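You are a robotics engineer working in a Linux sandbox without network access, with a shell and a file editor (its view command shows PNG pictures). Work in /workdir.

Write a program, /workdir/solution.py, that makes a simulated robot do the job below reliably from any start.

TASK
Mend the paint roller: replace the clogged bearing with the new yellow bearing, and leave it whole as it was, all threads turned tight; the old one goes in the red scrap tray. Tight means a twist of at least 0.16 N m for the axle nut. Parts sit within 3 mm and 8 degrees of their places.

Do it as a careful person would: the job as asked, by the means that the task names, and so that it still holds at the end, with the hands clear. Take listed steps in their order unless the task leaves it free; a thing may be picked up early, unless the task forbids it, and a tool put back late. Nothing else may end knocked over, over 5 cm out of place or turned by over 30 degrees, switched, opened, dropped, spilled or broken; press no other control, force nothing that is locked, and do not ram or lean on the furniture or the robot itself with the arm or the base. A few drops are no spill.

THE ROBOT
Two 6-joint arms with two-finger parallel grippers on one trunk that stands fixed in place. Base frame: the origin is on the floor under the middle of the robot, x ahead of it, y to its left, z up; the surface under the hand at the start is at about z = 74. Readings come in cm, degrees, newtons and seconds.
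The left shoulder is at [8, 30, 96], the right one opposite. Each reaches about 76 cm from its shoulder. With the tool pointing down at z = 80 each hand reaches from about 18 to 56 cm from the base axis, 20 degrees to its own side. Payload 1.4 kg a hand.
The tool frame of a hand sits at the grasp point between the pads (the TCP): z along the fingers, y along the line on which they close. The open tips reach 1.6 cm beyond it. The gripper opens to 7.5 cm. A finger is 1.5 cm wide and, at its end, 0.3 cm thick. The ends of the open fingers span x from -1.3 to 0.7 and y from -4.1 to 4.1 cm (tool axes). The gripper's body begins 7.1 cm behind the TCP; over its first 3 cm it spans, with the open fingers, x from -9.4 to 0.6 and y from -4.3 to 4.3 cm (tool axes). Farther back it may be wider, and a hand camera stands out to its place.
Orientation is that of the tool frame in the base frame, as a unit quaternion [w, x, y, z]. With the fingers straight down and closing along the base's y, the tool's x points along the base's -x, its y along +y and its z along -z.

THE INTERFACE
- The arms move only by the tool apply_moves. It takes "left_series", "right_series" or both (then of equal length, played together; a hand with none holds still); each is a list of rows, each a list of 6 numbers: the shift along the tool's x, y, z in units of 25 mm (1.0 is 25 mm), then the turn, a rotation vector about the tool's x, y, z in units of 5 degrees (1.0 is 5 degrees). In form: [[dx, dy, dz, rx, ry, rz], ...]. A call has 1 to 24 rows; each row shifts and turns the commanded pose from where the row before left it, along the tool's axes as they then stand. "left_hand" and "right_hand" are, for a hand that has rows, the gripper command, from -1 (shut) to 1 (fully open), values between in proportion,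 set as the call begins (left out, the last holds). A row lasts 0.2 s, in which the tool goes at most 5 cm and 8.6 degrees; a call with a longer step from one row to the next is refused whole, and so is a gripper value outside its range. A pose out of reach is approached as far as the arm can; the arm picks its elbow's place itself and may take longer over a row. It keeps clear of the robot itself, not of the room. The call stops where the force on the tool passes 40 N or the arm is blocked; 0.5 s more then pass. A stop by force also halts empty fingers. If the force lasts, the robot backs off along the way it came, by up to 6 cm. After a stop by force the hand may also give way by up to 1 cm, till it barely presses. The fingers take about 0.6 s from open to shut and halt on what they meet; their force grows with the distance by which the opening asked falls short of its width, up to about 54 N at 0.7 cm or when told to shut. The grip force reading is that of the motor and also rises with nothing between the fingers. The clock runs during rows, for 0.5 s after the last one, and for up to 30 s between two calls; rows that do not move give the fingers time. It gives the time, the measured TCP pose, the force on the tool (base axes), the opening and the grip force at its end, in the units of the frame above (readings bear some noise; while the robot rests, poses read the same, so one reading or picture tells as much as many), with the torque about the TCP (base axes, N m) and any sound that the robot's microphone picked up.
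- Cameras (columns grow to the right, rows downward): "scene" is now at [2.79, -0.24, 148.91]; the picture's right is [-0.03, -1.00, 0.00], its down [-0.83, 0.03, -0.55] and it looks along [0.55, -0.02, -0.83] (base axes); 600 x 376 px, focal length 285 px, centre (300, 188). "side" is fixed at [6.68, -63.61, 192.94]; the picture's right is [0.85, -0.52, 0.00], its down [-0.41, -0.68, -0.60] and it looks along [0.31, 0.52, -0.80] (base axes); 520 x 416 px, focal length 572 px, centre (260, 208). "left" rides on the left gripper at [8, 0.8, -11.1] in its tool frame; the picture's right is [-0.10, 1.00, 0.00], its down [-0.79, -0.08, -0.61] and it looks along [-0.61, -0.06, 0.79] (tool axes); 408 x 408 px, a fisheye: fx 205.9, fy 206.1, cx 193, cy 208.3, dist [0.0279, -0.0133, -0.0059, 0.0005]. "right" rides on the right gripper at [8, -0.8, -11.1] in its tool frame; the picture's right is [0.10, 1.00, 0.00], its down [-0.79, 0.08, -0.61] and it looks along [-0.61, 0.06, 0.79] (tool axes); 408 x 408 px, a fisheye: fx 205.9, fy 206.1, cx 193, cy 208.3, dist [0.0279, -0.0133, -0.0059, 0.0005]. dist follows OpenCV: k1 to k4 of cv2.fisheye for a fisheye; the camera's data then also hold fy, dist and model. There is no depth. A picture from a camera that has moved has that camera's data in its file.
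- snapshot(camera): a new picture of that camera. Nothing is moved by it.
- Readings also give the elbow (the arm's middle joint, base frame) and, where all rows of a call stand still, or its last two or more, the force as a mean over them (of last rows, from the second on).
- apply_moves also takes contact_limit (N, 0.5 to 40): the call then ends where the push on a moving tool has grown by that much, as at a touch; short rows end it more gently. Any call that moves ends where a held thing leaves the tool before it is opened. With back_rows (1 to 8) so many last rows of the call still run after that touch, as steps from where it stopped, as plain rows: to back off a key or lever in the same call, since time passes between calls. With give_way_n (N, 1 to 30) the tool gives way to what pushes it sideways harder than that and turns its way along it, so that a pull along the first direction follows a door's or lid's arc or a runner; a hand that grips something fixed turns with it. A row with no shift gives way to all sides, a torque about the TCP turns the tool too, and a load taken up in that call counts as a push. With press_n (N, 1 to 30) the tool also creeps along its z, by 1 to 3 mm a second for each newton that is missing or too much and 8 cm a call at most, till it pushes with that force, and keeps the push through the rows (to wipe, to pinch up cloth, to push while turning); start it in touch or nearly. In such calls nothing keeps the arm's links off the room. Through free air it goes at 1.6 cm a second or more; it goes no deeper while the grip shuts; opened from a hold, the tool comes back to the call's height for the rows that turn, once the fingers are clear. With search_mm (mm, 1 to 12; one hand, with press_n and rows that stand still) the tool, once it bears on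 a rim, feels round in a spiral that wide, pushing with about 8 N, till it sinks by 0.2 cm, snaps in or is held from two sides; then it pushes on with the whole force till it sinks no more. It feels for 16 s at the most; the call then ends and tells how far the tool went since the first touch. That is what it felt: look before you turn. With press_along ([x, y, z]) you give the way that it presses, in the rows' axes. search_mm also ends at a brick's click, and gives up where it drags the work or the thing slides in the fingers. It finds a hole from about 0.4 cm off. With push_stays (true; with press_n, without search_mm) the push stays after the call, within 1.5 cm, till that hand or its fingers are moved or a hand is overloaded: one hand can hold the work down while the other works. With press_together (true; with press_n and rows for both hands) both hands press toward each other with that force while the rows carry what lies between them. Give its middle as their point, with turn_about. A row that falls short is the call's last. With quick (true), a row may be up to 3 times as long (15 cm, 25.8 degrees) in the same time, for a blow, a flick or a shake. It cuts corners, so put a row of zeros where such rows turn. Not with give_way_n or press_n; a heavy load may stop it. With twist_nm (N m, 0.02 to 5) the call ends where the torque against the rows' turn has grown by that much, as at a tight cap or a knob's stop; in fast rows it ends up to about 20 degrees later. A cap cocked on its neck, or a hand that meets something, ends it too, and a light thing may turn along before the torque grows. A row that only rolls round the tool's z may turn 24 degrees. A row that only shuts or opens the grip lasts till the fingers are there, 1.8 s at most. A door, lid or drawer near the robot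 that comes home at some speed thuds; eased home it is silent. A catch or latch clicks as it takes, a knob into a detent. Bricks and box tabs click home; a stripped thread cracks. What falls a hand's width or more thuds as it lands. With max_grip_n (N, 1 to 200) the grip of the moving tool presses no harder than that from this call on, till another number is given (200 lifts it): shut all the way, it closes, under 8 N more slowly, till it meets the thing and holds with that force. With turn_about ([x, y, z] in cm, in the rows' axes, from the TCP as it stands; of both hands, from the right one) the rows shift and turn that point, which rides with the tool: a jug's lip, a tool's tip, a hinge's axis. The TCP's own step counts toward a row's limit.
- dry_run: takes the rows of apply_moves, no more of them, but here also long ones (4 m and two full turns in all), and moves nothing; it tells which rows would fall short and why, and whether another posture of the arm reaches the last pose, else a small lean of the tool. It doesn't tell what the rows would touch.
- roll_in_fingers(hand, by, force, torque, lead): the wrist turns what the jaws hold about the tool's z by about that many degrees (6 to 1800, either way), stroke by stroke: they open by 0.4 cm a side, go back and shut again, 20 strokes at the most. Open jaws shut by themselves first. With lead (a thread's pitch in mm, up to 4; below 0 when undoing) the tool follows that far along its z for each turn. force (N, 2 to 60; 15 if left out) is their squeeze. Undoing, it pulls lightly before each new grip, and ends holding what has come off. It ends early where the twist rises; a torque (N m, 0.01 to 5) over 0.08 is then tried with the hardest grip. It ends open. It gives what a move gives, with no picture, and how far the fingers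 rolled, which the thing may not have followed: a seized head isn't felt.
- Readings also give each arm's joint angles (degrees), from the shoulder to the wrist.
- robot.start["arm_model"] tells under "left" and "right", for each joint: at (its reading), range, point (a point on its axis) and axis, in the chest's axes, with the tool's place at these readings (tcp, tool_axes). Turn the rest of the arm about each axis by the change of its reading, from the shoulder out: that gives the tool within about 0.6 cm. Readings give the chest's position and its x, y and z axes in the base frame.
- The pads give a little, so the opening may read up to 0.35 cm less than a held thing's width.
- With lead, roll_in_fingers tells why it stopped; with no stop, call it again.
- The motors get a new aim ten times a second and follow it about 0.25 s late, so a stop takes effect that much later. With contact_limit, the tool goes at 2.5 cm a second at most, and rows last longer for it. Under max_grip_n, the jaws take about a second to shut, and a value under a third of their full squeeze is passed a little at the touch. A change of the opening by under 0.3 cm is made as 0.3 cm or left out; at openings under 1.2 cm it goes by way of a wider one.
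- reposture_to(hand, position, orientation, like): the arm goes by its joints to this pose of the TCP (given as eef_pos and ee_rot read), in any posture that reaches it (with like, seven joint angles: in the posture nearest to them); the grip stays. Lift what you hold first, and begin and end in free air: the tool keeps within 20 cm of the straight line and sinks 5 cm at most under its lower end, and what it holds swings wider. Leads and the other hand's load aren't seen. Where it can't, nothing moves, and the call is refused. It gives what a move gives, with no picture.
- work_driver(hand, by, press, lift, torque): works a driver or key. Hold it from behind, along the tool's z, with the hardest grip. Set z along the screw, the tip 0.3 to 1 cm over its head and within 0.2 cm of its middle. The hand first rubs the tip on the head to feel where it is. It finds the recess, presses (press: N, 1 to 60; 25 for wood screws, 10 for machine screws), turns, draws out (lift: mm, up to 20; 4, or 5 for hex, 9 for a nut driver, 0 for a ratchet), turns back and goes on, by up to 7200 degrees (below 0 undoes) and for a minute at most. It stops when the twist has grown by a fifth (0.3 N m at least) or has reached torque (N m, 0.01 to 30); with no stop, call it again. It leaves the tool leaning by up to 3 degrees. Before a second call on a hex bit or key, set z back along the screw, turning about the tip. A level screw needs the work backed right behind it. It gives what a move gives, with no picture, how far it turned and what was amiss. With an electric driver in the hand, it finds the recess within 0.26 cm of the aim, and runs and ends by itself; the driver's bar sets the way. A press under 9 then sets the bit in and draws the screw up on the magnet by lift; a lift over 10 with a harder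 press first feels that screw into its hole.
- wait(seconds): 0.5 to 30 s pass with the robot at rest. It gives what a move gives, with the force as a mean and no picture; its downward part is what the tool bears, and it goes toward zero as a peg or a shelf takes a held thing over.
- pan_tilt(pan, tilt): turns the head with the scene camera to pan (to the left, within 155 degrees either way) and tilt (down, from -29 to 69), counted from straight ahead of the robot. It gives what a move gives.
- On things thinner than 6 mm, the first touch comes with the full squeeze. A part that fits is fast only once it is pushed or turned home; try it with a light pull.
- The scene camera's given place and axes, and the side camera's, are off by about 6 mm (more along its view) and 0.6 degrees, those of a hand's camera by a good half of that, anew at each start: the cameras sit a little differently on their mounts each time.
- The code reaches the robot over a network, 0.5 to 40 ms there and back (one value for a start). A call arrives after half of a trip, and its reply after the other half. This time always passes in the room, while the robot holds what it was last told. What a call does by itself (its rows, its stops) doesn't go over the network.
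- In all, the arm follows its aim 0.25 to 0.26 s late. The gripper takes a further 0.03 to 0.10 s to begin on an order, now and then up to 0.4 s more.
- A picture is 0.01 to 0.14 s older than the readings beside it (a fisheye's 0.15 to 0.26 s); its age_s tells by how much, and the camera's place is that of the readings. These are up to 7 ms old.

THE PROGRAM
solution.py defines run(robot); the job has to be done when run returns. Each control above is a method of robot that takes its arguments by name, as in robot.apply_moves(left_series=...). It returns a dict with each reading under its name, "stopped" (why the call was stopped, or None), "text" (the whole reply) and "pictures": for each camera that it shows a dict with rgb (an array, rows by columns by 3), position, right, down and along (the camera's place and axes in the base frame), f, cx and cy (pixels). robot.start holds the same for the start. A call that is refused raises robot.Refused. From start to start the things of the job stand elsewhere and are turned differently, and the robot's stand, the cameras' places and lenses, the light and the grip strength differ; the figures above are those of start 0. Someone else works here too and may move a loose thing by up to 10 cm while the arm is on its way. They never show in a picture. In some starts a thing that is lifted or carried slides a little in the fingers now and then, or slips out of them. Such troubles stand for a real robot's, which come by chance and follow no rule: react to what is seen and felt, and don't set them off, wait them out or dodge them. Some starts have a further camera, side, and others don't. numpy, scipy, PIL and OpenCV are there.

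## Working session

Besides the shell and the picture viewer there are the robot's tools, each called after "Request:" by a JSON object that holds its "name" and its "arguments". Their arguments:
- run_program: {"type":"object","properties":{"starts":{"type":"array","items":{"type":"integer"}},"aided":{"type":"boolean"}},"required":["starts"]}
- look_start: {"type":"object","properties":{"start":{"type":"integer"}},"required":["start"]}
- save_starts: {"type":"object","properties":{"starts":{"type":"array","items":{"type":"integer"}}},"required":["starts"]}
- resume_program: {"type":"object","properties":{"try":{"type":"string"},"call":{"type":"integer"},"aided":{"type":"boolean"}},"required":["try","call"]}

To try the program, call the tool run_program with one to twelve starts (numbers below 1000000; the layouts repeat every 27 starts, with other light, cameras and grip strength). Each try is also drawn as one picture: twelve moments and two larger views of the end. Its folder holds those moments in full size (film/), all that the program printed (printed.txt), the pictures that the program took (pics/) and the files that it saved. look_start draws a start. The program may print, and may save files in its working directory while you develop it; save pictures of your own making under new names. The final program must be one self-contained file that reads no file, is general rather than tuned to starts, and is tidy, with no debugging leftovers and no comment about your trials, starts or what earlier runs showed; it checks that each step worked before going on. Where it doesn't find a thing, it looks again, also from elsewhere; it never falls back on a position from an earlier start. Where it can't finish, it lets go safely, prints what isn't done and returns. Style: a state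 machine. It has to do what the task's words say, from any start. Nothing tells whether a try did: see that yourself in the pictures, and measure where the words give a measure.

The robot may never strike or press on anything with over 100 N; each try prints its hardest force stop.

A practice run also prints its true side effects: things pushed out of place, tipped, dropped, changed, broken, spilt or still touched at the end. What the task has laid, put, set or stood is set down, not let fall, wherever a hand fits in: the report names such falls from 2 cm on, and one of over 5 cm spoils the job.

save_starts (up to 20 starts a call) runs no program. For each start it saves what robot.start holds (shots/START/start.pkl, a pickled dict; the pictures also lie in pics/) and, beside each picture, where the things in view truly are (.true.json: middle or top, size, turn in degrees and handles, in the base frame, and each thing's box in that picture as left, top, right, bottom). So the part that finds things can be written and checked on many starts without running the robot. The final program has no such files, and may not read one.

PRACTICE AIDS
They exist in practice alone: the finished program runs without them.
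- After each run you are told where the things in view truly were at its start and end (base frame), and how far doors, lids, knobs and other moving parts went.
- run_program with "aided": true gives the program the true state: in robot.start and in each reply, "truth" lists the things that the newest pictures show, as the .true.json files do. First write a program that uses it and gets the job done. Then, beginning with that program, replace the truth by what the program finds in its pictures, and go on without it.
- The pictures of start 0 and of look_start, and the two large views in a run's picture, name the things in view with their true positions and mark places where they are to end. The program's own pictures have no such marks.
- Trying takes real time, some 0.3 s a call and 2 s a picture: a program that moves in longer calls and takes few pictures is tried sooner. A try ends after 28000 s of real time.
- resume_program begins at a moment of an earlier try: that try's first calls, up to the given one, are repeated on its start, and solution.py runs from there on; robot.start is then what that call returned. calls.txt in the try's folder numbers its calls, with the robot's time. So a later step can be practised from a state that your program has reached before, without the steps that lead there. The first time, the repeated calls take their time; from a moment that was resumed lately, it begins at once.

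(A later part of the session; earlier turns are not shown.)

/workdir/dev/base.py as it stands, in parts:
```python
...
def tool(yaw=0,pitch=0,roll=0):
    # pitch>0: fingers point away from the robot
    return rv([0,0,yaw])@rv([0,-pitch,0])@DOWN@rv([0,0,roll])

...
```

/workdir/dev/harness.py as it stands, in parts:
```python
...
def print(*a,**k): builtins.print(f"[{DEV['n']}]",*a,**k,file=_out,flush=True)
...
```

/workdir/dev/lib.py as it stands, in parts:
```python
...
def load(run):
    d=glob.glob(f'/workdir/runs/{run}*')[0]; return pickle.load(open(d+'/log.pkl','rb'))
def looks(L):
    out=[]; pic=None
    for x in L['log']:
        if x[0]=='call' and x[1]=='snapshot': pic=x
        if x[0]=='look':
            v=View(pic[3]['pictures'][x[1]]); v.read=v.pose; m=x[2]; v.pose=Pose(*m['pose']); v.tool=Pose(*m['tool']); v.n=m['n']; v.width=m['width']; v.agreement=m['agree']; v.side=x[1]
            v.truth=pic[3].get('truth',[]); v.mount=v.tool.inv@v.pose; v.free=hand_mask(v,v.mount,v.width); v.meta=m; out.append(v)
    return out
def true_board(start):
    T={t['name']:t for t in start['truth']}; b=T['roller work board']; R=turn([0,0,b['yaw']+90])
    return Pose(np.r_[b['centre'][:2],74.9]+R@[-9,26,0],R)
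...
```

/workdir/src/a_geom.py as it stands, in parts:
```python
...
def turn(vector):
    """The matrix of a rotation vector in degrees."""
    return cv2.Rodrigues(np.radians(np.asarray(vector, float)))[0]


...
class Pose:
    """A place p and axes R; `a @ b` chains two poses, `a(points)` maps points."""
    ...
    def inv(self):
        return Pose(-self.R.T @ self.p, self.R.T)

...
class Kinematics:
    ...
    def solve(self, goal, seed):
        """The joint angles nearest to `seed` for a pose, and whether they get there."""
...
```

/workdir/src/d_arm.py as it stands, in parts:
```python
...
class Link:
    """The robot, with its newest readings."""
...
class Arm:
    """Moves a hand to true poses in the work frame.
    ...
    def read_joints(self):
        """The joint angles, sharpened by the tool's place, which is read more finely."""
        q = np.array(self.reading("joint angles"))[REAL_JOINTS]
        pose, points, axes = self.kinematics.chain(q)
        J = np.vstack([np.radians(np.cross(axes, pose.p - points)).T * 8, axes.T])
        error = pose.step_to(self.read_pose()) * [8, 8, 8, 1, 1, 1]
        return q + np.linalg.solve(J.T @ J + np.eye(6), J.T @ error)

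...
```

View /tmp/m.png

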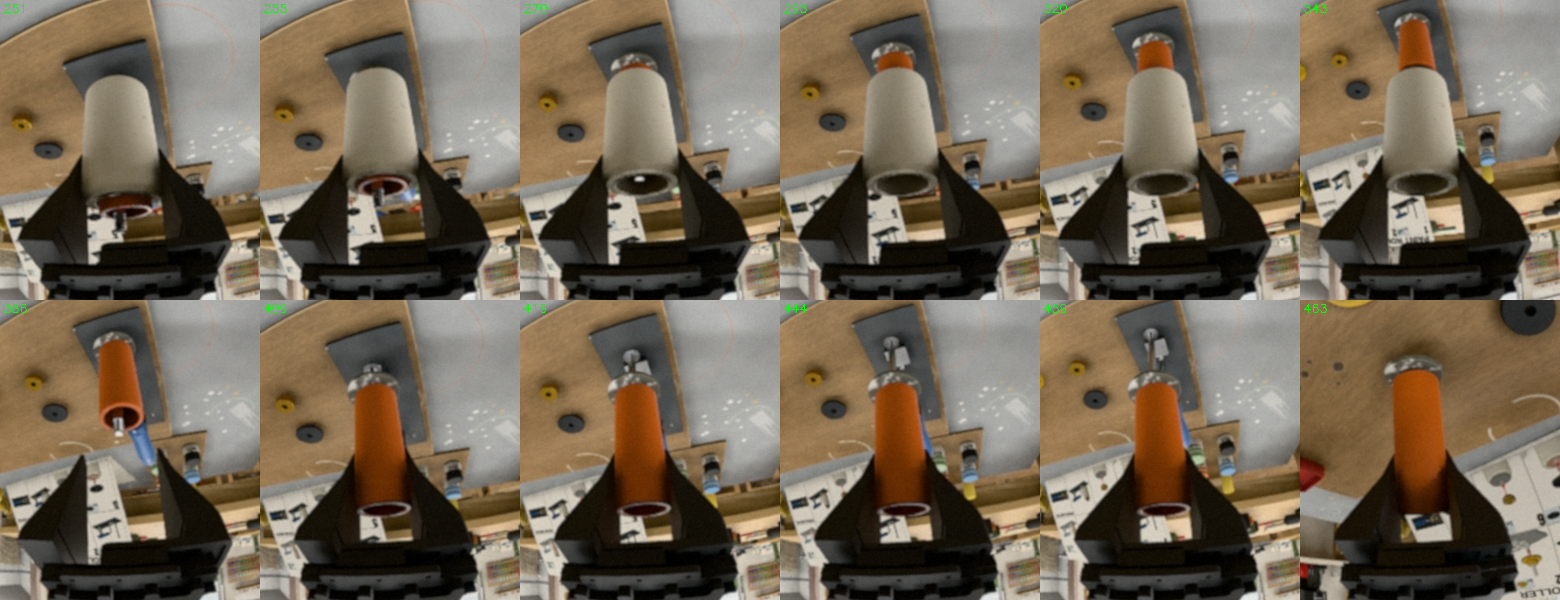

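```bash
cd /workdir && cat > /tmp/t.py <<'E'
exec(open('/workdir/dev/lib.py').read())
for run,n0 in (('012',150),('016',160),('017',176)):
    L=load(run); B=true_board(L['start']); last=None; print(run)
    for v in looks(L):
        if v.n<n0 or (run=='017' and v.n>260 and v.n<440): continue
        s=[(t['name'].split()[-1][:4]+t['name'][0],*B.inv(t['centre']).round(1).tolist(),t['tilt'],t['yaw']) for t in v.truth if any(k in t['name'] for k in('core','sleeve','clogged','black'))]
        s=sorted(s)
        if s!=last: print(v.n,'tcp',v.tool.p.round(1),*s)
        last=s
print([t for t in v.truth if 'core' in t['name']])
E
python3 /tmp/t.py | cut -c1-220
```

```text
012
154 tcp [ 0.   0.2 16.9] ('bearb', 0.0, 0.0, 13.4, 0, -90.0) ('bearc', 0.0, 0.0, 3.8, 0, -90.0) ('slees', 0.0, 0.0, 8.4, 0, -90.0)
186 tcp [-4.1 -9.4  3.1] ('bearb', 0.0, 0.0, 13.4, 0, -90.0) ('bearc', 0.0, 0.0, 3.8, 0, -90.0) ('coreo', 0.0, 0.0, 8.5, 0, -90.0) ('slees', 0.0, 0.0, 8.4, 0, -90.0)
193 tcp [-4.  -9.1  5.8] ('bearb', 0.0, 0.0, 13.4, 0, -90.0) ('bearc', 0.0, 0.0, 3.8, 0, -90.0) ('slees', 0.0, 0.0, 8.4, 0, -90.0)
213 tcp [ 0.1 -0.  15.4] ('bearb', 0.0, -0.1, 13.5, 0, -89.0) ('bearc', 0.0, 0.0, 3.8, 0, -90.0) ('slees', 0.0, 0.0, 8.4, 0, -90.0)
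216 tcp [ 0.2 -0.1 16.1] ('bearb', 0.0, -0.1, 14.2, 0, -87.0) ('bearc', 0.0, 0.0, 3.8, 0, -90.0) ('slees', 0.0, 0.0, 8.4, 0, -90.0)
219 tcp [ 0.1 -0.  17. ] ('bearb', 0.0, -0.1, 15.0, 0, -87.0) ('bearc', 0.0, 0.0, 3.8, 0, -90.0) ('coreo', 0.0, 0.0, 8.5, 0, -90.0) ('slees', 0.0, 0.0, 8.4, 0, -90.0)
222 tcp [ 0.1 -0.1 18.7] ('bearb', 0.0, -0.1, 16.8, 0, -87.0) ('bearc', 0.0, 0.0, 3.8, 0, -90.0) ('coreo', 0.0, 0.0, 8.5, 0, -90.0) ('slees', 0.0, 0.0, 8.4, 0, -90.0)
225 tcp [ -4.1 -15.1   3.1] ('bearb', -4.4, -15.1, 1.2, 1, -97.0) ('bearc', 0.0, 0.0, 3.8, 0, -90.0) ('slees', 0.0, 0.0, 8.4, 0, -90.0)
228 tcp [ -4.2 -15.1   2.4] ('bearb', -4.4, -15.1, 0.6, 0, -97.0) ('bearc', 0.0, 0.0, 3.8, 0, -90.0) ('slees', 0.0, 0.0, 8.4, 0, -90.0)
232 tcp [ -4.  -15.3   5.8] ('bearb', -4.4, -15.0, 0.5, 0, -97.0) ('bearc', 0.0, 0.0, 3.8, 0, -90.0) ('coreo', 0.0, 0.0, 8.5, 0, -90.0) ('slees', 0.0, 0.0, 8.4, 0, -90.0)
259 tcp [ 0.  0. 12.] ('bearb', -4.4, -15.0, 0.5, 0, -97.0) ('bearc', 0.0, 0.0, 3.8, 0, -90.0) ('coreo', 0.0, 0.0, 8.5, 0, -90.0) ('slees', 0.0, 0.0, 8.5, 0, -90.0)
262 tcp [-0.   0.  13.7] ('bearb', -4.4, -15.0, 0.5, 0, -97.0) ('bearc', 0.0, 0.0, 3.8, 0, -90.0) ('coreo', -0.1, 0.0, 8.5, 0, -90.0) ('slees', -0.1, 0.0, 10.2, 1, -90.0)
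265 tcp [ 0.  -0.3 17.7] ('bearb', -4.4, -15.0, 0.5, 0, -97.0) ('bearc', 0.0, 0.0, 3.8, 0, -90.0) ('coreo', 0.0, -0.1, 8.5, 2, -90.0) ('slees', 0.0, -0.3, 14.1, 1, -90.0)
268 tcp [-0.  -0.3 20.7] ('bearb', -4.4, -15.0, 0.5, 0, -97.0) ('bearc', -0.1, 0.0, 3.8, 0, -92.0) ('coreo', -0.1, -0.1, 11.0, 3, -90.0) ('slees', 0.0, -0.3, 17.1, 1, -90.0)
271 tcp [ 0.  -0.2 25.1] ('bearb', -4.4, -15.0, 0.5, 0, -97.0) ('bearc', -0.1, 0.0, 3.8, 0, -92.0) ('coreo', 0.0, 0.0, 15.4, 4, -90.0) ('slees', 0.0, -0.3, 21.5, 0, -90.0)
016
160 tcp [  2.5 -13.1   5.2] ('bearb', 0.0, -0.3, 13.4, 0, -89.0) ('bearc', 0.0, -0.3, 3.8, 0, -89.0) ('slees', 0.0, -0.3, 8.4, 0, -89.0)
202 tcp [-0.1 -0.1 15.5] ('bearb', 0.0, -0.2, 13.5, 0, -89.0) ('bearc', 0.0, -0.3, 3.8, 0, -89.0) ('slees', 0.0, -0.3, 8.4, 0, -89.0)
205 tcp [ 0.3 -0.2 18.9] ('bearb', 0.2, -0.3, 16.8, 2, -78.0) ('bearc', 0.0, -0.3, 3.8, 0, -89.0) ('coreo', 0.0, -0.3, 8.5, 0, -89.0) ('slees', 0.0, -0.3, 8.4, 0, -89.0)
017
176 tcp [  1.4 -12.8   4.2] ('bearb', 0.0, -0.1, 13.4, 0, -139.0) ('bearc', 0.1, 0.0, 3.8, 0, -125.0) ('slees', 0.1, 0.0, 8.4, 0, -125.0)
200 tcp [-0.3  0.1 15.3] ('bearb', 0.1, 0.0, 13.5, 1, -138.0) ('bearc', 0.1, 0.0, 3.8, 0, -125.0) ('slees', 0.1, -0.1, 8.4, 0, -125.0)
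203 tcp [-0.3  0.1 18.1] ('bearb', 0.0, 0.0, 16.3, 1, -138.0) ('bearc', 0.1, 0.0, 3.8, 0, -125.0) ('coreo', 0.0, 0.0, 11.3, 1, -129.0) ('slees', 0.1, -0.1, 8.4, 0, -125.0)
207 tcp [  9.5 -13.5   4.7] ('bearb', 9.5, -13.6, 3.0, 48, -133.0) ('bearc', 0.0, -0.1, 3.8, 0, -125.0) ('slees', -0.1, 0.2, 8.5, 0, -152.0)
220 tcp [  9.3 -13.7   2.9] ('bearb', 9.6, -13.8, 1.0, 25, -135.0) ('bearc', 0.0, -0.1, 3.8, 0, -125.0) ('slees', -0.1, 0.2, 8.5, 0, -152.0)
227 tcp [  9.7 -13.8   2.9] ('bearb', 9.9, -14.0, 1.0, 24, -135.0) ('bearc', 0.0, -0.1, 3.8, 0, -125.0) ('slees', -0.1, 0.2, 8.5, 0, -152.0)
230 tcp [  9.7 -13.8   2.8] ('bearb', 10.0, -14.0, 0.9, 24, -135.0) ('bearc', 0.0, -0.1, 3.8, 0, -125.0) ('slees', -0.1, 0.2, 8.5, 0, -152.0)
234 tcp [  9.4 -13.7   4. ] ('bearb', 9.7, -13.9, 0.5, 0, -137.0) ('bearc', 0.0, -0.1, 3.8, 0, -125.0) ('slees', -0.1, 0.2, 8.5, 0, -152.0)
239 tcp [-0.5 -0.  18.4] ('bearb', 9.7, -13.9, 0.5, 0, -137.0) ('bearc', 0.0, -0.1, 3.8, 0, -125.0) ('coreo', -0.1, 0.2, 9.1, 2, -152.0) ('slees', -0.1, 0.2, 8.5, 0, -152.0)
251 tcp [-0.7  0.4 11.2] ('bearb', 9.7, -13.9, 0.5, 0, -137.0) ('bearc', 0.0, -0.1, 3.9, 0, -125.0) ('coreo', -0.1, 0.3, 9.1, 2, -152.0) ('slees', -0.1, 0.2, 8.5, 0, -152.0)
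255 tcp [-0.8  0.5 12.9] ('bearb', 9.7, -13.9, 0.5, 0, -137.0) ('bearc', 0.0, 0.0, 3.9, 1, -126.0) ('coreo', -0.1, 0.2, 9.1, 2, -153.0) ('slees', 0.1, 0.3, 8.8, 1, -153.0)
444 tcp [-0.   0.1 20.3] ('bearb', 9.7, -13.9, 0.5, 0, -137.0) ('bearc', 0.1, 0.0, 13.0, 3, -126.0) ('coreo', 0.2, 0.0, 18.2, 2, -153.0) ('slees', -3.9, -36.3, 4.9, 0, 163.0)
456 tcp [ 0.   0.1 20.1] ('bearb', 9.7, -13.9, 0.5, 0, -137.0) ('bearc', 0.1, 0.0, 12.8, 3, -126.0) ('coreo', 0.2, 0.0, 18.0, 2, -153.0) ('slees', -3.8, -36.3, 4.9, 0, 163.0)
459 tcp [ 0.1  0.2 22.9] ('bearb', 9.7, -13.9, 0.5, 0, -137.0) ('bearc', 0.1, 0.0, 15.6, 3, -126.0) ('coreo', 0.3, 0.1, 20.8, 2, -153.0) ('slees', -3.8, -36.3, 4.9, 0, 163.0)
463 tcp [ 10.9 -25.7   9.5] ('bearb', 9.7, -13.9, 0.5, 0, -137.0) ('bearc', 9.2, -24.6, 2.6, 20, -152.0) ('coreo', 10.6, -25.5, 7.5, 19, -178.0) ('slees', -3.8, -36.3, 4.9, 0, 163.0)
476 tcp [ 11.  -25.9   8.3] ('bearb', 9.7, -13.9, 0.5, 0, -137.0) ('bearc', 9.3, -24.8, 1.4, 16, -152.0) ('coreo', 10.7, -25.8, 6.3, 19, -178.0) ('slees', -3.8, -36.3, 4.9, 0, 163.0)
488 tcp [ 11.  -26.    7.9] ('bearb', 9.7, -13.9, 0.5, 0, -137.0) ('bearc', 9.4, -24.9, 0.8, 0, -152.0) ('coreo', 10.7, -25.9, 5.8, 19, -179.0) ('slees', -3.8, -36.3, 4.9, 0, 163.0)
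491 tcp [ 11.1 -26.1   7.8] ('bearb', 9.7, -13.9, 0.5, 0, -137.0) ('bearc', 9.5, -25.0, 0.9, 0, -152.0) ('coreo', 10.8, -26.0, 5.8, 19, -179.0) ('slees', -3.8, -36.3, 4.9, 0, 163.0)
495 tcp [ 11.4 -26.3  13.8] ('bearb', 9.7, -13.9, 0.5, 0, -137.0) ('bearc', 9.5, -25.0, 0.8, 0, -152.0) ('coreo', 9.5, -25.0, 5.5, 0, -178.0) ('slees', -3.8, -36.3, 4.9, 0, 163.0)
[{'name': 'orange roller core', 'centre': [52.5, -2.0, 80.4], 'size': [3.6, 3.4, 10.0], 'yaw': -178.0, 'tilt': 0, 'foot_top_z': [75.4, 85.4]}]
```

```bash
cd /workdir
cat > /tmp/t.py <<'E'
exec(open('/workdir/dev/lib.py').read())
def rp(r,side='left'):
    w,x,y,z=r[side+'_ee_rot']; return Pose(r[side+'_eef_pos'],Rotation.from_quat([x,y,z,w]).as_matrix())
L=load('017'); K=Kinematics(L['start'],'left')
class R: start=L['start']
link=Link(R); a=Arm(link,'left'); C=a.sent; c=a.command; q=c; n=0
for x in L['log']:
    if x[0]!='call': continue
    n+=1
    if x[1] not in ('apply_moves','wait'): continue
    link.reply=x[3]
    for row in x[2].get('left_series',[]):
        row=np.array(row); C=C@Pose(row[:3]*2.5,turn(row[3:]*5))
    c2=K.solve(C,c)[0]; q2=a.read_joints()
    if 22<=n<=34 or 186<=n<=197 or 391<=n<=401: print(n,x[1][:5],'dc',c2-c,'dq',q2-q,'lag',c2-q2,'p',rp(x[3]).p)
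    c,q=c2,q2
E
python3 /tmp/t.py
```

```text
22 apply dc [-0.13 -0.13 -0.06  0.05  0.02 -0.41] dq [-0.18  0.06 -0.04 -0.01 -0.02  0.03] lag [-0.28  0.27  0.54 -0.5  -0.27 -0.66] p [43.05 23.04 91.04]
23 wait dc [0. 0. 0. 0. 0. 0.] dq [-0.    0.03 -0.02  0.01 -0.   -0.  ] lag [-0.28  0.23  0.56 -0.51 -0.27 -0.66] p [43.05 23.04 91.03]
25 apply dc [ 0.05 -0.07  0.44 -0.43  0.08 -0.32] dq [-0.05 -0.05  0.04 -0.04 -0.06 -0.4 ] lag [-0.18  0.22  0.96 -0.9  -0.14 -0.58] p [43.06 23.09 91.04]
26 apply dc [ 0.13 -0.04  0.66 -0.64  0.19 -0.02] dq [ 0.   -0.03  1.39 -1.16  0.04 -0.33] lag [-0.06  0.21  0.24 -0.38  0.02 -0.28] p [42.86 23.16 90.46]
27 apply dc [ 0.2  -0.02 -0.59  0.44  0.24  0.22] dq [ 0.03  0.01  0.01 -0.   -0.01  0.02] lag [ 0.11  0.18 -0.36  0.07  0.27 -0.08] p [42.85 23.14 90.45]
28 apply dc [ 0.06  0.01 -1.04  0.78  0.31  0.33] dq [ 0.18  0.05 -0.86  0.39  0.3   0.02] lag [-0.01  0.14 -0.54  0.46  0.28  0.23] p [43.11 23.06 90.79]
29 apply dc [-0.08 -0.05 -0.01  0.18 -0.11  0.47] dq [-0.08 -0.05  0.    0.04  0.01  0.5 ] lag [-0.    0.14 -0.55  0.6   0.16  0.21] p [43.1  23.08 90.82]
30 apply dc [-0.01 -0.01 -0.01  0.26 -0.21 -0.15] dq [-0.03  0.06 -0.06  0.53 -0.03 -0.06] lag [ 0.02  0.07 -0.5   0.33 -0.02  0.11] p [42.91 23.13 90.81]
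31 apply dc [-0.   -0.06  0.03 -0.2  -0.29 -0.19] dq [ 0.08 -0.08 -0.3   0.1   0.03 -0.03] lag [-0.06  0.09 -0.18  0.03 -0.33 -0.05] p [43.01 23.07 90.99]
32 apply dc [-0.06 -0.    0.38 -0.45 -0.38 -0.25] dq [-0.07  0.05 -0.01 -0.01 -0.33 -0.13] lag [-0.05  0.05  0.22 -0.41 -0.38 -0.17] p [43.01 23.03 90.97]
33 apply dc [-0.   -0.04  0.62 -0.6   0.11 -0.  ] dq [-0.09 -0.05  0.07 -0.21  0.   -0.04] lag [ 0.04  0.06  0.77 -0.81 -0.28 -0.13] p [43.08 23.08 90.97]
34 apply dc [ 0.06  0.02  0.54 -0.12  0.16  0.02] dq [-0.02  0.06  0.65 -0.32  0.08  0.1 ] lag [ 0.12  0.01  0.66 -0.61 -0.2  -0.22] p [42.89 23.14 90.65]
187 apply dc [ 0.    0.18  0.21 -0.44  0.03  0.14] dq [-0.06  0.07  0.01 -0.18  0.01  0.03] lag [-0.25  0.81  0.39 -0.57 -0.16  0.13] p [42.99 22.93 90.13]
188 apply dc [ 0.04  0.12  0.27 -0.23  0.03  0.19] dq [-0.03  0.35  0.    0.01 -0.01 -0.02] lag [-0.18  0.58  0.66 -0.81 -0.13  0.34] p [42.95 22.96 89.91]
189 apply dc [ 0.1  -0.14  0.46 -0.39  0.03  0.33] dq [ 0.25  0.06  0.21 -0.36  0.02  0.38] lag [-0.33  0.38  0.9  -0.85 -0.12  0.29] p [42.95 22.77 89.78]
190 apply dc [-0.11 -0.28  0.02 -0.01  0.01 -0.15] dq [-0.17 -0.04  0.57 -0.47 -0.02  0.15] lag [-0.26  0.14  0.35 -0.4  -0.1  -0.01] p [42.87 22.88 89.56]
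191 apply dc [ 0.01 -0.4  -0.39  0.33  0.02 -0.4 ] dq [-0.05  0.02 -0.08  0.13  0.01 -0.03] lag [-0.21 -0.28  0.04 -0.2  -0.09 -0.38] p [42.86 22.92 89.58]
192 apply dc [ 0.04 -0.58 -0.54  0.37  0.02 -0.54] dq [ 0.07 -0.07  0.02  0.03 -0.01 -0.45] lag [-0.24 -0.79 -0.53  0.14 -0.05 -0.48] p [42.84 22.91 89.61]
193 apply dc [-0.   -0.42 -0.78  0.52  0.02  0.09] dq [ 0.04 -0.12 -1.01  0.63  0.07  0.07] lag [-0.28 -1.1  -0.29  0.03 -0.11 -0.46] p [43.11 22.85 90.12]
194 apply dc [-0.04 -0.04  0.38 -0.25 -0.02  0.02] dq [-0.08  0.03  0.01 -0.02 -0.05 -0.04] lag [-0.24 -1.16  0.08 -0.2  -0.07 -0.39] p [43.12 22.89 90.1 ]
195 apply dc [ 0.03 -0.06  0.58 -0.36  0.    0.1 ] dq [ 0.14 -0.03  0.06 -0.09  0.02  0.01] lag [-0.35 -1.2   0.6  -0.47 -0.08 -0.3 ] p [43.11 22.8  90.09]
196 apply dc [-0.09 -0.05  0.72 -0.41  0.    0.04] dq [-0.12 -0.27  1.   -0.56 -0.03  0.06] lag [-0.32 -0.97  0.32 -0.32 -0.05 -0.32] p [42.87 22.91 89.83]
197 apply dc [0. 0. 0. 0. 0. 0.] dq [-0.1  -0.38 -0.    0.09  0.14 -0.06] lag [-0.22 -0.59  0.32 -0.42 -0.18 -0.26] p [42.89 23.02 90.07]
392 apply dc [-0.07  0.51  0.31 -0.39 -0.01  0.03] dq [ 0.17  0.16  1.02 -1.28  0.11  0.23] lag [-0.35  0.78  0.19 -0.35 -0.33  0.09] p [42.8  22.91 86.23]
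393 apply dc [-0.32  0.6  -0.27 -0.15 -0.08 -0.13] dq [-0.24  0.76  0.02 -0.36 -0.1  -0.04] lag [-0.43  0.63 -0.09 -0.14 -0.32  0.01] p [42.83 23.04 85.8 ]
394 apply dc [ 0.01 -0.22 -0.46  0.12 -0.   -0.15] dq [ 0.03 -0.06 -0.01 -0.02  0.05 -0.1 ] lag [-0.45  0.46 -0.55 -0.01 -0.36 -0.04] p [42.85 23.04 85.84]
395 apply dc [-0.04 -0.27 -0.68  0.19 -0.05 -0.03] dq [-0.35 -0.03 -0.62  0.07 -0.2  -0.03] lag [-0.14  0.23 -0.61  0.12 -0.22 -0.04] p [43.24 23.15 86.18]
396 apply dc [ 0.22 -0.37  0.15  0.08  0.1  -0.01] dq [ 0.14  0.03 -0.03 -0.02 -0.08  0.02] lag [-0.06 -0.17 -0.44  0.21 -0.04 -0.07] p [43.24 23.03 86.18]
397 apply dc [ 0.13 -0.58  0.26  0.17  0.24 -0.02] dq [-0.01 -0.03 -0.    0.02  0.   -0.01] lag [ 0.08 -0.72 -0.18  0.37  0.19 -0.08] p [43.24 23.04 86.2 ]
398 apply dc [ 0.19 -0.5   0.43  0.2   0.37 -0.03] dq [ 0.15 -0.24 -0.    0.    0.29  0.04] lag [ 0.12 -0.98  0.26  0.56  0.27 -0.15] p [43.28 23.01 86.35]
399 apply dc [ 0.02  0.04  0.52  0.27 -0.06 -0.04] dq [ 0.04 -0.13  0.4   0.27  0.11 -0.05] lag [ 0.1  -0.81  0.38  0.56  0.11 -0.14] p [42.95 23.08 86.18]
400 apply dc [-0.    0.18 -0.09 -0.13 -0.21  0.  ] dq [-0.11 -0.03  0.1  -0.09 -0.17  0.03] lag [ 0.2  -0.59  0.2   0.51  0.08 -0.17] p [42.93 23.1  86.16]
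401 apply dc [ 0.06  0.36 -0.3  -0.03 -0.01 -0.03] dq [ 0.11  0.06 -0.01  0.01  0.06 -0.01] lag [ 0.16 -0.29 -0.09  0.48  0.01 -0.18] p [42.92 23.05 86.13]
```

```bash
cd /workdir && ls && wc -l src/*.py dev/*.py
```

```text
__pycache__
dev
old
pics
runs
shots
solution.py
src
start0
tmp
  272 src/a_geom.py
   93 src/b_board.py
  126 src/c_parts.py
  227 src/d_arm.py
  243 src/e_hand.py
  194 src/f_job.py
   14 dev/aided.py
   57 dev/base.py
   15 dev/calls.py
   43 dev/cam.py
   26 dev/e1.py
   25 dev/e2.py
   21 dev/e3.py
   30 dev/e4.py
   15 dev/e5.py
   32 dev/e6.py
   30 dev/e7.py
   51 dev/e8.py
   21 dev/e9.py
   60 dev/fit0.py
   73 dev/harness.py
   28 dev/kin.py
   18 dev/lag.py
   31 dev/lag2.py
   36 dev/lib.py
   18 dev/mont.py
 1799 total
```

```bash
cd /workdir && cat src/a_geom.py src/b_board.py
```

```text
import cv2
import numpy as np
from scipy.ndimage import map_coordinates
from scipy.spatial.transform import Rotation

UP = np.array([0.0, 0.0, 1.0])
FINGERS_DOWN = np.diag([-1.0, 1.0, -1.0])
REAL_JOINTS = [0, 1, 3, 4, 5, 6]


# ---------------------------------------------------------------- geometry

def unit(v):
    v = np.asarray(v, float)
    return v / np.maximum(np.linalg.norm(v, axis=-1, keepdims=True), 1e-12)


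def turn(vector):
    """The matrix of a rotation vector in degrees."""
    return cv2.Rodrigues(np.radians(np.asarray(vector, float)))[0]


def turn_of(matrix):
    """The rotation vector, in degrees, of a matrix."""
    return np.degrees(Rotation.from_matrix(matrix).as_rotvec())


def angle_between(a, b):
    return float(np.degrees(np.arccos(np.clip(unit(a) @ unit(b), -1, 1))))


class Pose:
    """A place p and axes R; `a @ b` chains two poses, `a(points)` maps points."""

    def __init__(self, p=(0, 0, 0), R=np.eye(3)):
        self.p, self.R = np.array(p, float), np.array(R, float)

    def __matmul__(self, other):
        return Pose(self(other.p), self.R @ other.R)

    def __call__(self, points):
        return np.asarray(points, float) @ self.R.T + self.p

    @property
    def inv(self):
        return Pose(-self.R.T @ self.p, self.R.T)

    def shifted(self, by):
        return Pose(self.p + by, self.R)

    def nudged(self, step):
        """Shifted by step[:3] and turned about its own place by step[3:], in the outer axes."""
        return Pose(self.p + step[:3], turn(step[3:]) @ self.R)

    def step_to(self, other):
        return np.r_[other.p - self.p, turn_of(other.R @ self.R.T)]


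def upright(x, y, z, heading=0.0):
    return Pose((x, y, z), turn([0, 0, heading]))


def tool_axes(heading, lean=0.0):
    """Fingers down, the camera behind them as seen along `heading`; `lean` points them ahead."""
    return turn([0, 0, heading]) @ turn([0, -lean, 0]) @ FINGERS_DOWN


def wrapped(angle):
    return (angle + 180) % 360 - 180


def heading_of(tool):
    return np.degrees(np.arctan2(-tool.R[0, 1], tool.R[1, 1]))


def derivative(function, size, step=1e-2):
    """The Jacobian at zero of a function of `size` numbers, along a new last axis."""
    base = function(np.zeros(size))
    return np.stack([(function(e * step) - base) / step for e in np.eye(size)], -1)


class Cylinder:
    """A solid about the z axis of a pose."""

    def __init__(self, pose, radius, low, high):
        self.pose, self.radius, self.low, self.high = pose, radius, low, high

    def distance(self, points):
        x, y, z = self.pose.inv(points).T
        return np.maximum(np.hypot(x, y) - self.radius, np.maximum(self.low - z, z - self.high))

    def hides(self, points, eye, depth=1.0):
        """Which lines of sight meet it, up to `depth` times the way to their points."""
        eye = self.pose.inv(eye)
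        way = self.pose.inv(points) - eye
        ends = np.sort((np.array([self.low + 0.01, self.high - 0.01]) - eye[2]) / (way[:, 2:] + 1e-9), axis=1)
        first, last = np.maximum(ends[:, 0], 0), np.minimum(ends[:, 1], depth)
        nearest = np.clip(-(way[:, :2] @ eye[:2]) / ((way[:, :2] ** 2).sum(1) + 1e-9), first, last)
        return (first < last) & (np.linalg.norm(eye[:2] + way[:, :2] * nearest[:, None], axis=1) < self.radius - 0.01)


class Kinematics:
    def __init__(self, start, side):
        model = start["arm_model"][side]
        chest = Pose(start["chest position"], np.array(start["chest axes"]).T)
        self.home = np.array(model["at"])[REAL_JOINTS]
        self.limits = np.array(model["range"])[REAL_JOINTS]
        self.points = chest(np.array(model["point"])[REAL_JOINTS])
        self.axes = unit(np.array(model["axis"])[REAL_JOINTS] @ chest.R.T)
        self.tool = chest @ Pose(model["tcp"], Rotation.from_matrix(np.array(model["tool_axes"]).T).as_matrix())

    def chain(self, q):
        """The tool's pose, and each joint's place and axis."""
        link, points, axes = Pose(), [], []
        for point, axis, angle in zip(self.points, self.axes, q - self.home):
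            points.append(link(point))
            axes.append(link.R @ axis)
            R = turn(axis * angle)
            link = link @ Pose(point - R @ point, R)
        return link @ self.tool, np.array(points), np.array(axes)

    def pose(self, q):
        return self.chain(q)[0]

    def solve(self, goal, seed):
        """The joint angles nearest to `seed` for a pose, and whether they get there."""
        q = np.array(seed, float)
        for _ in range(40):
            pose, points, axes = self.chain(q)
            error = pose.step_to(goal)
            if np.abs(error).max() < 2e-3:
                return q, True
            J = np.vstack([np.radians(np.cross(axes, pose.p - points)).T, axes.T])
            step = np.linalg.solve(J.T @ J + 1e-4 * np.eye(6), J.T @ error)
            q += step * min(1.0, 20 / np.abs(step).max())
            q[2] = max(q[2], 5.0)
        return q, False

    def margin(self, q):
        """Degrees left to the nearest joint limit or to a stretched elbow."""
        return min((q - self.limits[:, 0]).min(), (self.limits[:, 1] - q).min(), (q[2] - 20) / 2)


# ---------------------------------------------------------------- pictures

class View:
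    """A picture with its lens and its camera's pose."""

    def __init__(self, picture):
        self.rgb = np.asarray(picture["rgb"], np.float32)
        axes = np.array([picture["right"], picture["down"], picture["along"]]).T
        self.pose = Pose(picture["position"], Rotation.from_matrix(axes).as_matrix())
        self.focal = np.array([picture["f"], picture.get("fy", picture["f"])])
        self.centre = np.array([picture["cx"], picture["cy"]]) - 0.5
        self.fisheye = picture["dist"] if picture.get("model") == "fisheye" else None
        self.free = np.ones(self.rgb.shape[:2], bool)
        self.tints = None

    def bend(self, angle):
        k, a = self.fisheye, angle * angle
        return 1 + a * (k[0] + a * (k[1] + a * (k[2] + a * k[3])))

    def project(self, points, pose=None):
        pose = pose or self.pose
        X = (np.asarray(points, float) - pose.p) @ pose.R
        if self.fisheye is None:
            return X[..., :2] / np.maximum(X[..., 2:], 1e-3) * self.focal + self.centre
        r = np.hypot(X[..., 0], X[..., 1]) + 1e-12
        angle = np.minimum(np.arctan2(r, X[..., 2]), 1.5)
        return X[..., :2] * (angle * self.bend(angle) / r)[..., None] * self.focal + self.centre

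    def rays(self, pixels):
        m = (np.asarray(pixels, float) - self.centre) / self.focal
        if self.fisheye is None:
            return unit(np.concatenate([m, np.ones_like(m[..., :1])], -1)) @ self.pose.R.T
        bent = np.linalg.norm(m, axis=-1, keepdims=True) + 1e-12
        angle = bent
        for _ in range(6):
            angle = bent / self.bend(angle)
        return np.concatenate([m * np.sin(angle) / bent, np.cos(angle)], -1) @ self.pose.R.T

    def on_level(self, pixels, z):
        rays = self.rays(pixels)
        return self.pose.p + rays * (z - self.pose.p[2]) / np.minimum(rays[..., 2:], -1e-3)

    def look_up(self, image, pixels, outside=0):
        i = np.round(pixels).astype(int)
        h, w = image.shape[:2]
        inside = (i[..., 0] >= 0) & (i[..., 0] < w) & (i[..., 1] >= 0) & (i[..., 1] < h)
        values = image[np.clip(i[..., 1], 0, h - 1), np.clip(i[..., 0], 0, w - 1)]
        values[~inside] = outside
        return values

    def sees(self, points, solids, pose=None):
        pose = pose or self.pose
        seen = self.look_up(self.free, self.project(points, pose), False)
        for solid in solids:
            seen &= ~solid.hides(points, pose.p)
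        return seen

    def normals(self, points, tangents, outward, pose=None):
        """The unit directions in the picture that cross edges outward."""
        pixels = self.project(points, pose)
        along = self.project(points + 0.01 * tangents, pose) - pixels
        normals = unit(np.c_[along[:, 1], -along[:, 0]])
        side = ((self.project(points + 0.01 * outward, pose) - pixels) * normals).sum(1)
        return normals * np.where(side < 0, -1, 1)[:, None]


def blur(image, sigma):
    return cv2.GaussianBlur(np.asarray(image, np.float32), (0, 0), sigma)


def sample(image, pixels):
    return map_coordinates(image, [pixels[..., 1], pixels[..., 0]], order=1, mode="nearest")


def line_points(a, b, count):
    a, b = np.array(a, float), np.array(b, float)
    return a + (b - a) * ((np.arange(count) + 0.5) / count)[:, None]


def steepest_drop(image, pixels, normals, reach, least):
    """How far along each normal the image falls most steeply, and where there is such an edge.

    In an image with several channels, the fall is from the colour inside to the colour outside.
    """
    t = np.arange(-reach - 1, reach + 1.01, 0.25)
    line = pixels[:, None] + normals[:, None] * t[None, :, None]
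    beside = np.c_[-normals[:, 1], normals[:, 0]][:, None]
    profile = np.stack([sum(sample(channel, line + beside * k) for k in (-1, 0, 1)) / 3
                        for channel in np.moveaxis(np.atleast_3d(image), 2, 0)], -1)
    way = unit(profile[:, 0] - profile[:, -1]) if image.ndim == 3 else np.ones((len(pixels), 1))
    drop = np.einsum("ptc,pc->pt", profile[:, :-6] - profile[:, 6:], way)
    k = np.clip(drop.argmax(1), 1, drop.shape[1] - 2)
    a, b, c = (drop[np.arange(len(k)), k + d] for d in (-1, 0, 1))
    peak = np.clip(0.5 * (a - c) / np.minimum(a - 2 * b + c, -1e-6), -1, 1)
    return t[3:-3][k] + 0.25 * peak, (b >= a) & (b >= c) & (b > least)


def fit_outline(view, outline, spread, inside, edges, least, weight, stages=((4, 1.5), (3, 0.8), (2, 0.4), (2, 0.3))):
    """Fits a model's outline to a picture, from a guess with the covariance `spread`.

    outline(step) gives what is in sight after a step from the guess: a function from steps to its pixels, and the
    normals. A random search on the image `inside`, high within the outline, comes first; then the `edges` refine it.
    Returns the step, the information on it, and the share of the outline that lies on an edge.
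    """
    size = len(spread)
    prior, step = np.linalg.inv(spread), np.zeros(size)
    pixels_at, normals = outline(step)
    if len(normals) < 20:
        return step, np.zeros((size, size)), 0.0
    if inside is not None:
        pixels, J, random = pixels_at(step)[::2], derivative(pixels_at, size)[::2], np.random.default_rng(0)
        for width, margin in ((1.3, 3), (0.4, 2), (0.15, 1.5)):
            trials = step + random.multivariate_normal(np.zeros(size), spread * width ** 2, 2000)
            moved, across = pixels + np.einsum("pij,tj->tpi", J, trials), margin * normals[::2]
            contrast = (view.look_up(inside, moved - across) - view.look_up(inside, moved + across)).mean(1)
            step = trials[(contrast - 0.004 * np.einsum("ti,ij,tj->t", trials, prior, trials)).argmax()]
    for reach, scale in stages:
        pixels_at, normals = outline(step)
        if len(normals) < 20:
            return step, np.zeros((size, size)), 0.0
        offsets, found = steepest_drop(edges, pixels_at(step), normals, reach, least)
        A = np.einsum("pi,pij->pj", normals, derivative(lambda d: pixels_at(step + d), size))[found]
        more, b = np.zeros(size), offsets[found]
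        for _ in range(8):
            w = weight / (1 + ((b - A @ more) / scale) ** 2)
            information = A.T @ (A * w[:, None])
            more = np.linalg.solve(information + prior, A.T @ (w * b) - prior @ step)
        step = step + more
    return step, information, (np.abs(b - A @ more) < 0.75).sum() / max(len(normals), 30)


# ---------------------------------------------------------------- the board and the fingers in a picture
# Work frame: the origin is on the board's top under the axle, x points along the handle, z up.

BOARD = (-8.0, 26.0, -57.0, 5.0)
PLATE = (-3.48, 19.05, -3.98, 3.98)
BOARD_EDGE_Z = (-0.37, 0.0)        # the height of the outline where a side faces the camera, and where not
PLATE_EDGE_Z = (0.54, 0.8)

# A finger's outline in the tool frame, y counted outward from its pad.
FINGER_BACK = np.array([[-0.77, 0, 0.95], [-1.67, 0, -0.1], [-2.32, 0, -1.15], [-3.07, 0, -2.35]])
FINGER_FRONT = np.array([[0.86, 0.165, 0.75], [0.86, 0.45, -1.05], [0.86, 0.786, -2.15],
                         [0.86, 1.476, -3.75], [0.86, 2.016, -5.05]])


def slab_edges(bounds, heights, spacing, eye):
    """Points on the outline of a flat box, and their outward normals."""
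    x0, x1, y0, y1 = bounds
    corners = np.array([(x0, y0), (x1, y0), (x1, y1), (x0, y1), (x0, y0)])
    points, normals = [], []
    for a, b in zip(corners[:-1], corners[1:]):
        outward = unit([b[1] - a[1], a[0] - b[0], 0])
        z = heights[0] if (eye[:2] - a) @ outward[:2] > 0 else heights[1]
        points.append(line_points((*a, z), (*b, z), int(np.linalg.norm(b - a) / spacing))[1:-1])
        normals.append(np.tile(outward, (len(points[-1]), 1)))
    return np.vstack(points), np.vstack(normals)


def woodiness(view):
    warmth = (view.rgb[..., 0] - view.rgb[..., 2]) / (view.rgb.sum(2) + 30)
    return blur(np.clip((warmth - 0.03) / 0.12, 0, 1), 1.2)


def fit_camera(view, camera, plate, spread, solids):
    """Fits a camera's pose and the base plate's place (x, y, heading) to the edges of the board and the plate."""
    board_points, board_normals = slab_edges(BOARD, BOARD_EDGE_Z, 0.7, camera.p)
    plate_points, plate_normals = slab_edges(PLATE, PLATE_EDGE_Z, 0.4, camera.p)
    outward = np.vstack([board_normals, -plate_normals])

    def points_at(step):
        x, y, heading = plate + step[6:]
        return np.vstack([board_points, upright(x, y, 0, heading)(plate_points)])

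    def outline(step):
        points, pose = points_at(step), camera.nudged(step[:6])
        seen = view.sees(points, solids, pose)
        normals = view.normals(points, np.cross(outward, UP), outward, pose)[seen]
        return lambda s: view.project(points_at(s)[seen], camera.nudged(s[:6])), normals

    rough = np.trace(spread[3:6, 3:6]) > 0.8 or np.trace(spread[:3, :3]) > 0.2
    warmth = blur(view.rgb[..., 0] - view.rgb[..., 2], 0.7)
    return fit_outline(view, outline, spread, woodiness(view) if rough else None, warmth, 12, 3.0,
                       ((6, 2.5), (4, 1.5), (3, 0.8), (2, 0.4), (2, 0.3)))


def fit_mount(view, given, width):
    """The camera's true pose in the tool frame, from the outline of the open fingers, and the share that agrees."""
    points, tangents, outward = [], [], []
    for side in (-1, 1):
        for edge, out in ((FINGER_BACK, -side), (FINGER_FRONT, side)):
            corners = (edge + [0, width / 2, 0]) * [1, side, 1]
            for a, b in zip(corners[:-1], corners[1:]):
                points.append(line_points(a, b, 6))
                tangents.append(np.tile(unit(b - a), (6, 1)))
                outward.append(np.tile([0.0, out, 0.0], (6, 1)))
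    points, tangents, outward = np.vstack(points), np.vstack(tangents), np.vstack(outward)

    def outline(step):
        return lambda s: view.project(points, given.nudged(s)), view.normals(points, tangents, outward, given.nudged(step))

    darkness = -blur(np.minimum(view.rgb.mean(2), 110), 0.7)
    step, _, agreement = fit_outline(view, outline, np.eye(6), None, darkness, 12, 1 / 6,
                                     ((14, 4), (8, 2), (4, 1), (3, 0.5), (3, 0.5)))
    return given.nudged(step), agreement


def hand_mask(view, mount, width):
    """The pixels of a hand camera that lie in the lens's circle and are not covered by the gripper."""
    h, w = view.rgb.shape[:2]
    covered = np.zeros((h, w), np.uint8)
    for side in (-1, 1):
        finger = np.vstack([[[0.2, 0, 1.6], [0.8, 0.2, 1.6]], FINGER_FRONT, [[0.86, 2.5, -7.0], [0.86, 0, -7.0], [-6, 0, -6.0]],
                            FINGER_BACK[::-1]])
        outline = view.project((finger + [0, width / 2, 0]) * [1, side, 1], mount)
        cv2.fillConvexPoly(covered, cv2.convexHull(np.round(outline).astype(np.int32)), 1)
    rail = view.project(line_points((0.8, -7, -6.6), (0.8, 7, -6.6), 15), mount)
    body = np.vstack([rail, [[rail[-1, 0] - 40, h], [rail[0, 0] + 40, h]]])
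    cv2.fillPoly(covered, [np.round(body).astype(np.int32)], 1)
    rows, columns = np.mgrid[:h, :w]
    in_circle = np.hypot(columns - view.centre[0], rows - view.centre[1]) < 1.04 * view.focal[0]
    in_circle &= (np.minimum(rows, h - 1 - rows) > 3) & (np.minimum(columns, w - 1 - columns) > 3)
    return in_circle & (cv2.dilate(covered, np.ones((5, 5), np.uint8)) == 0)
```

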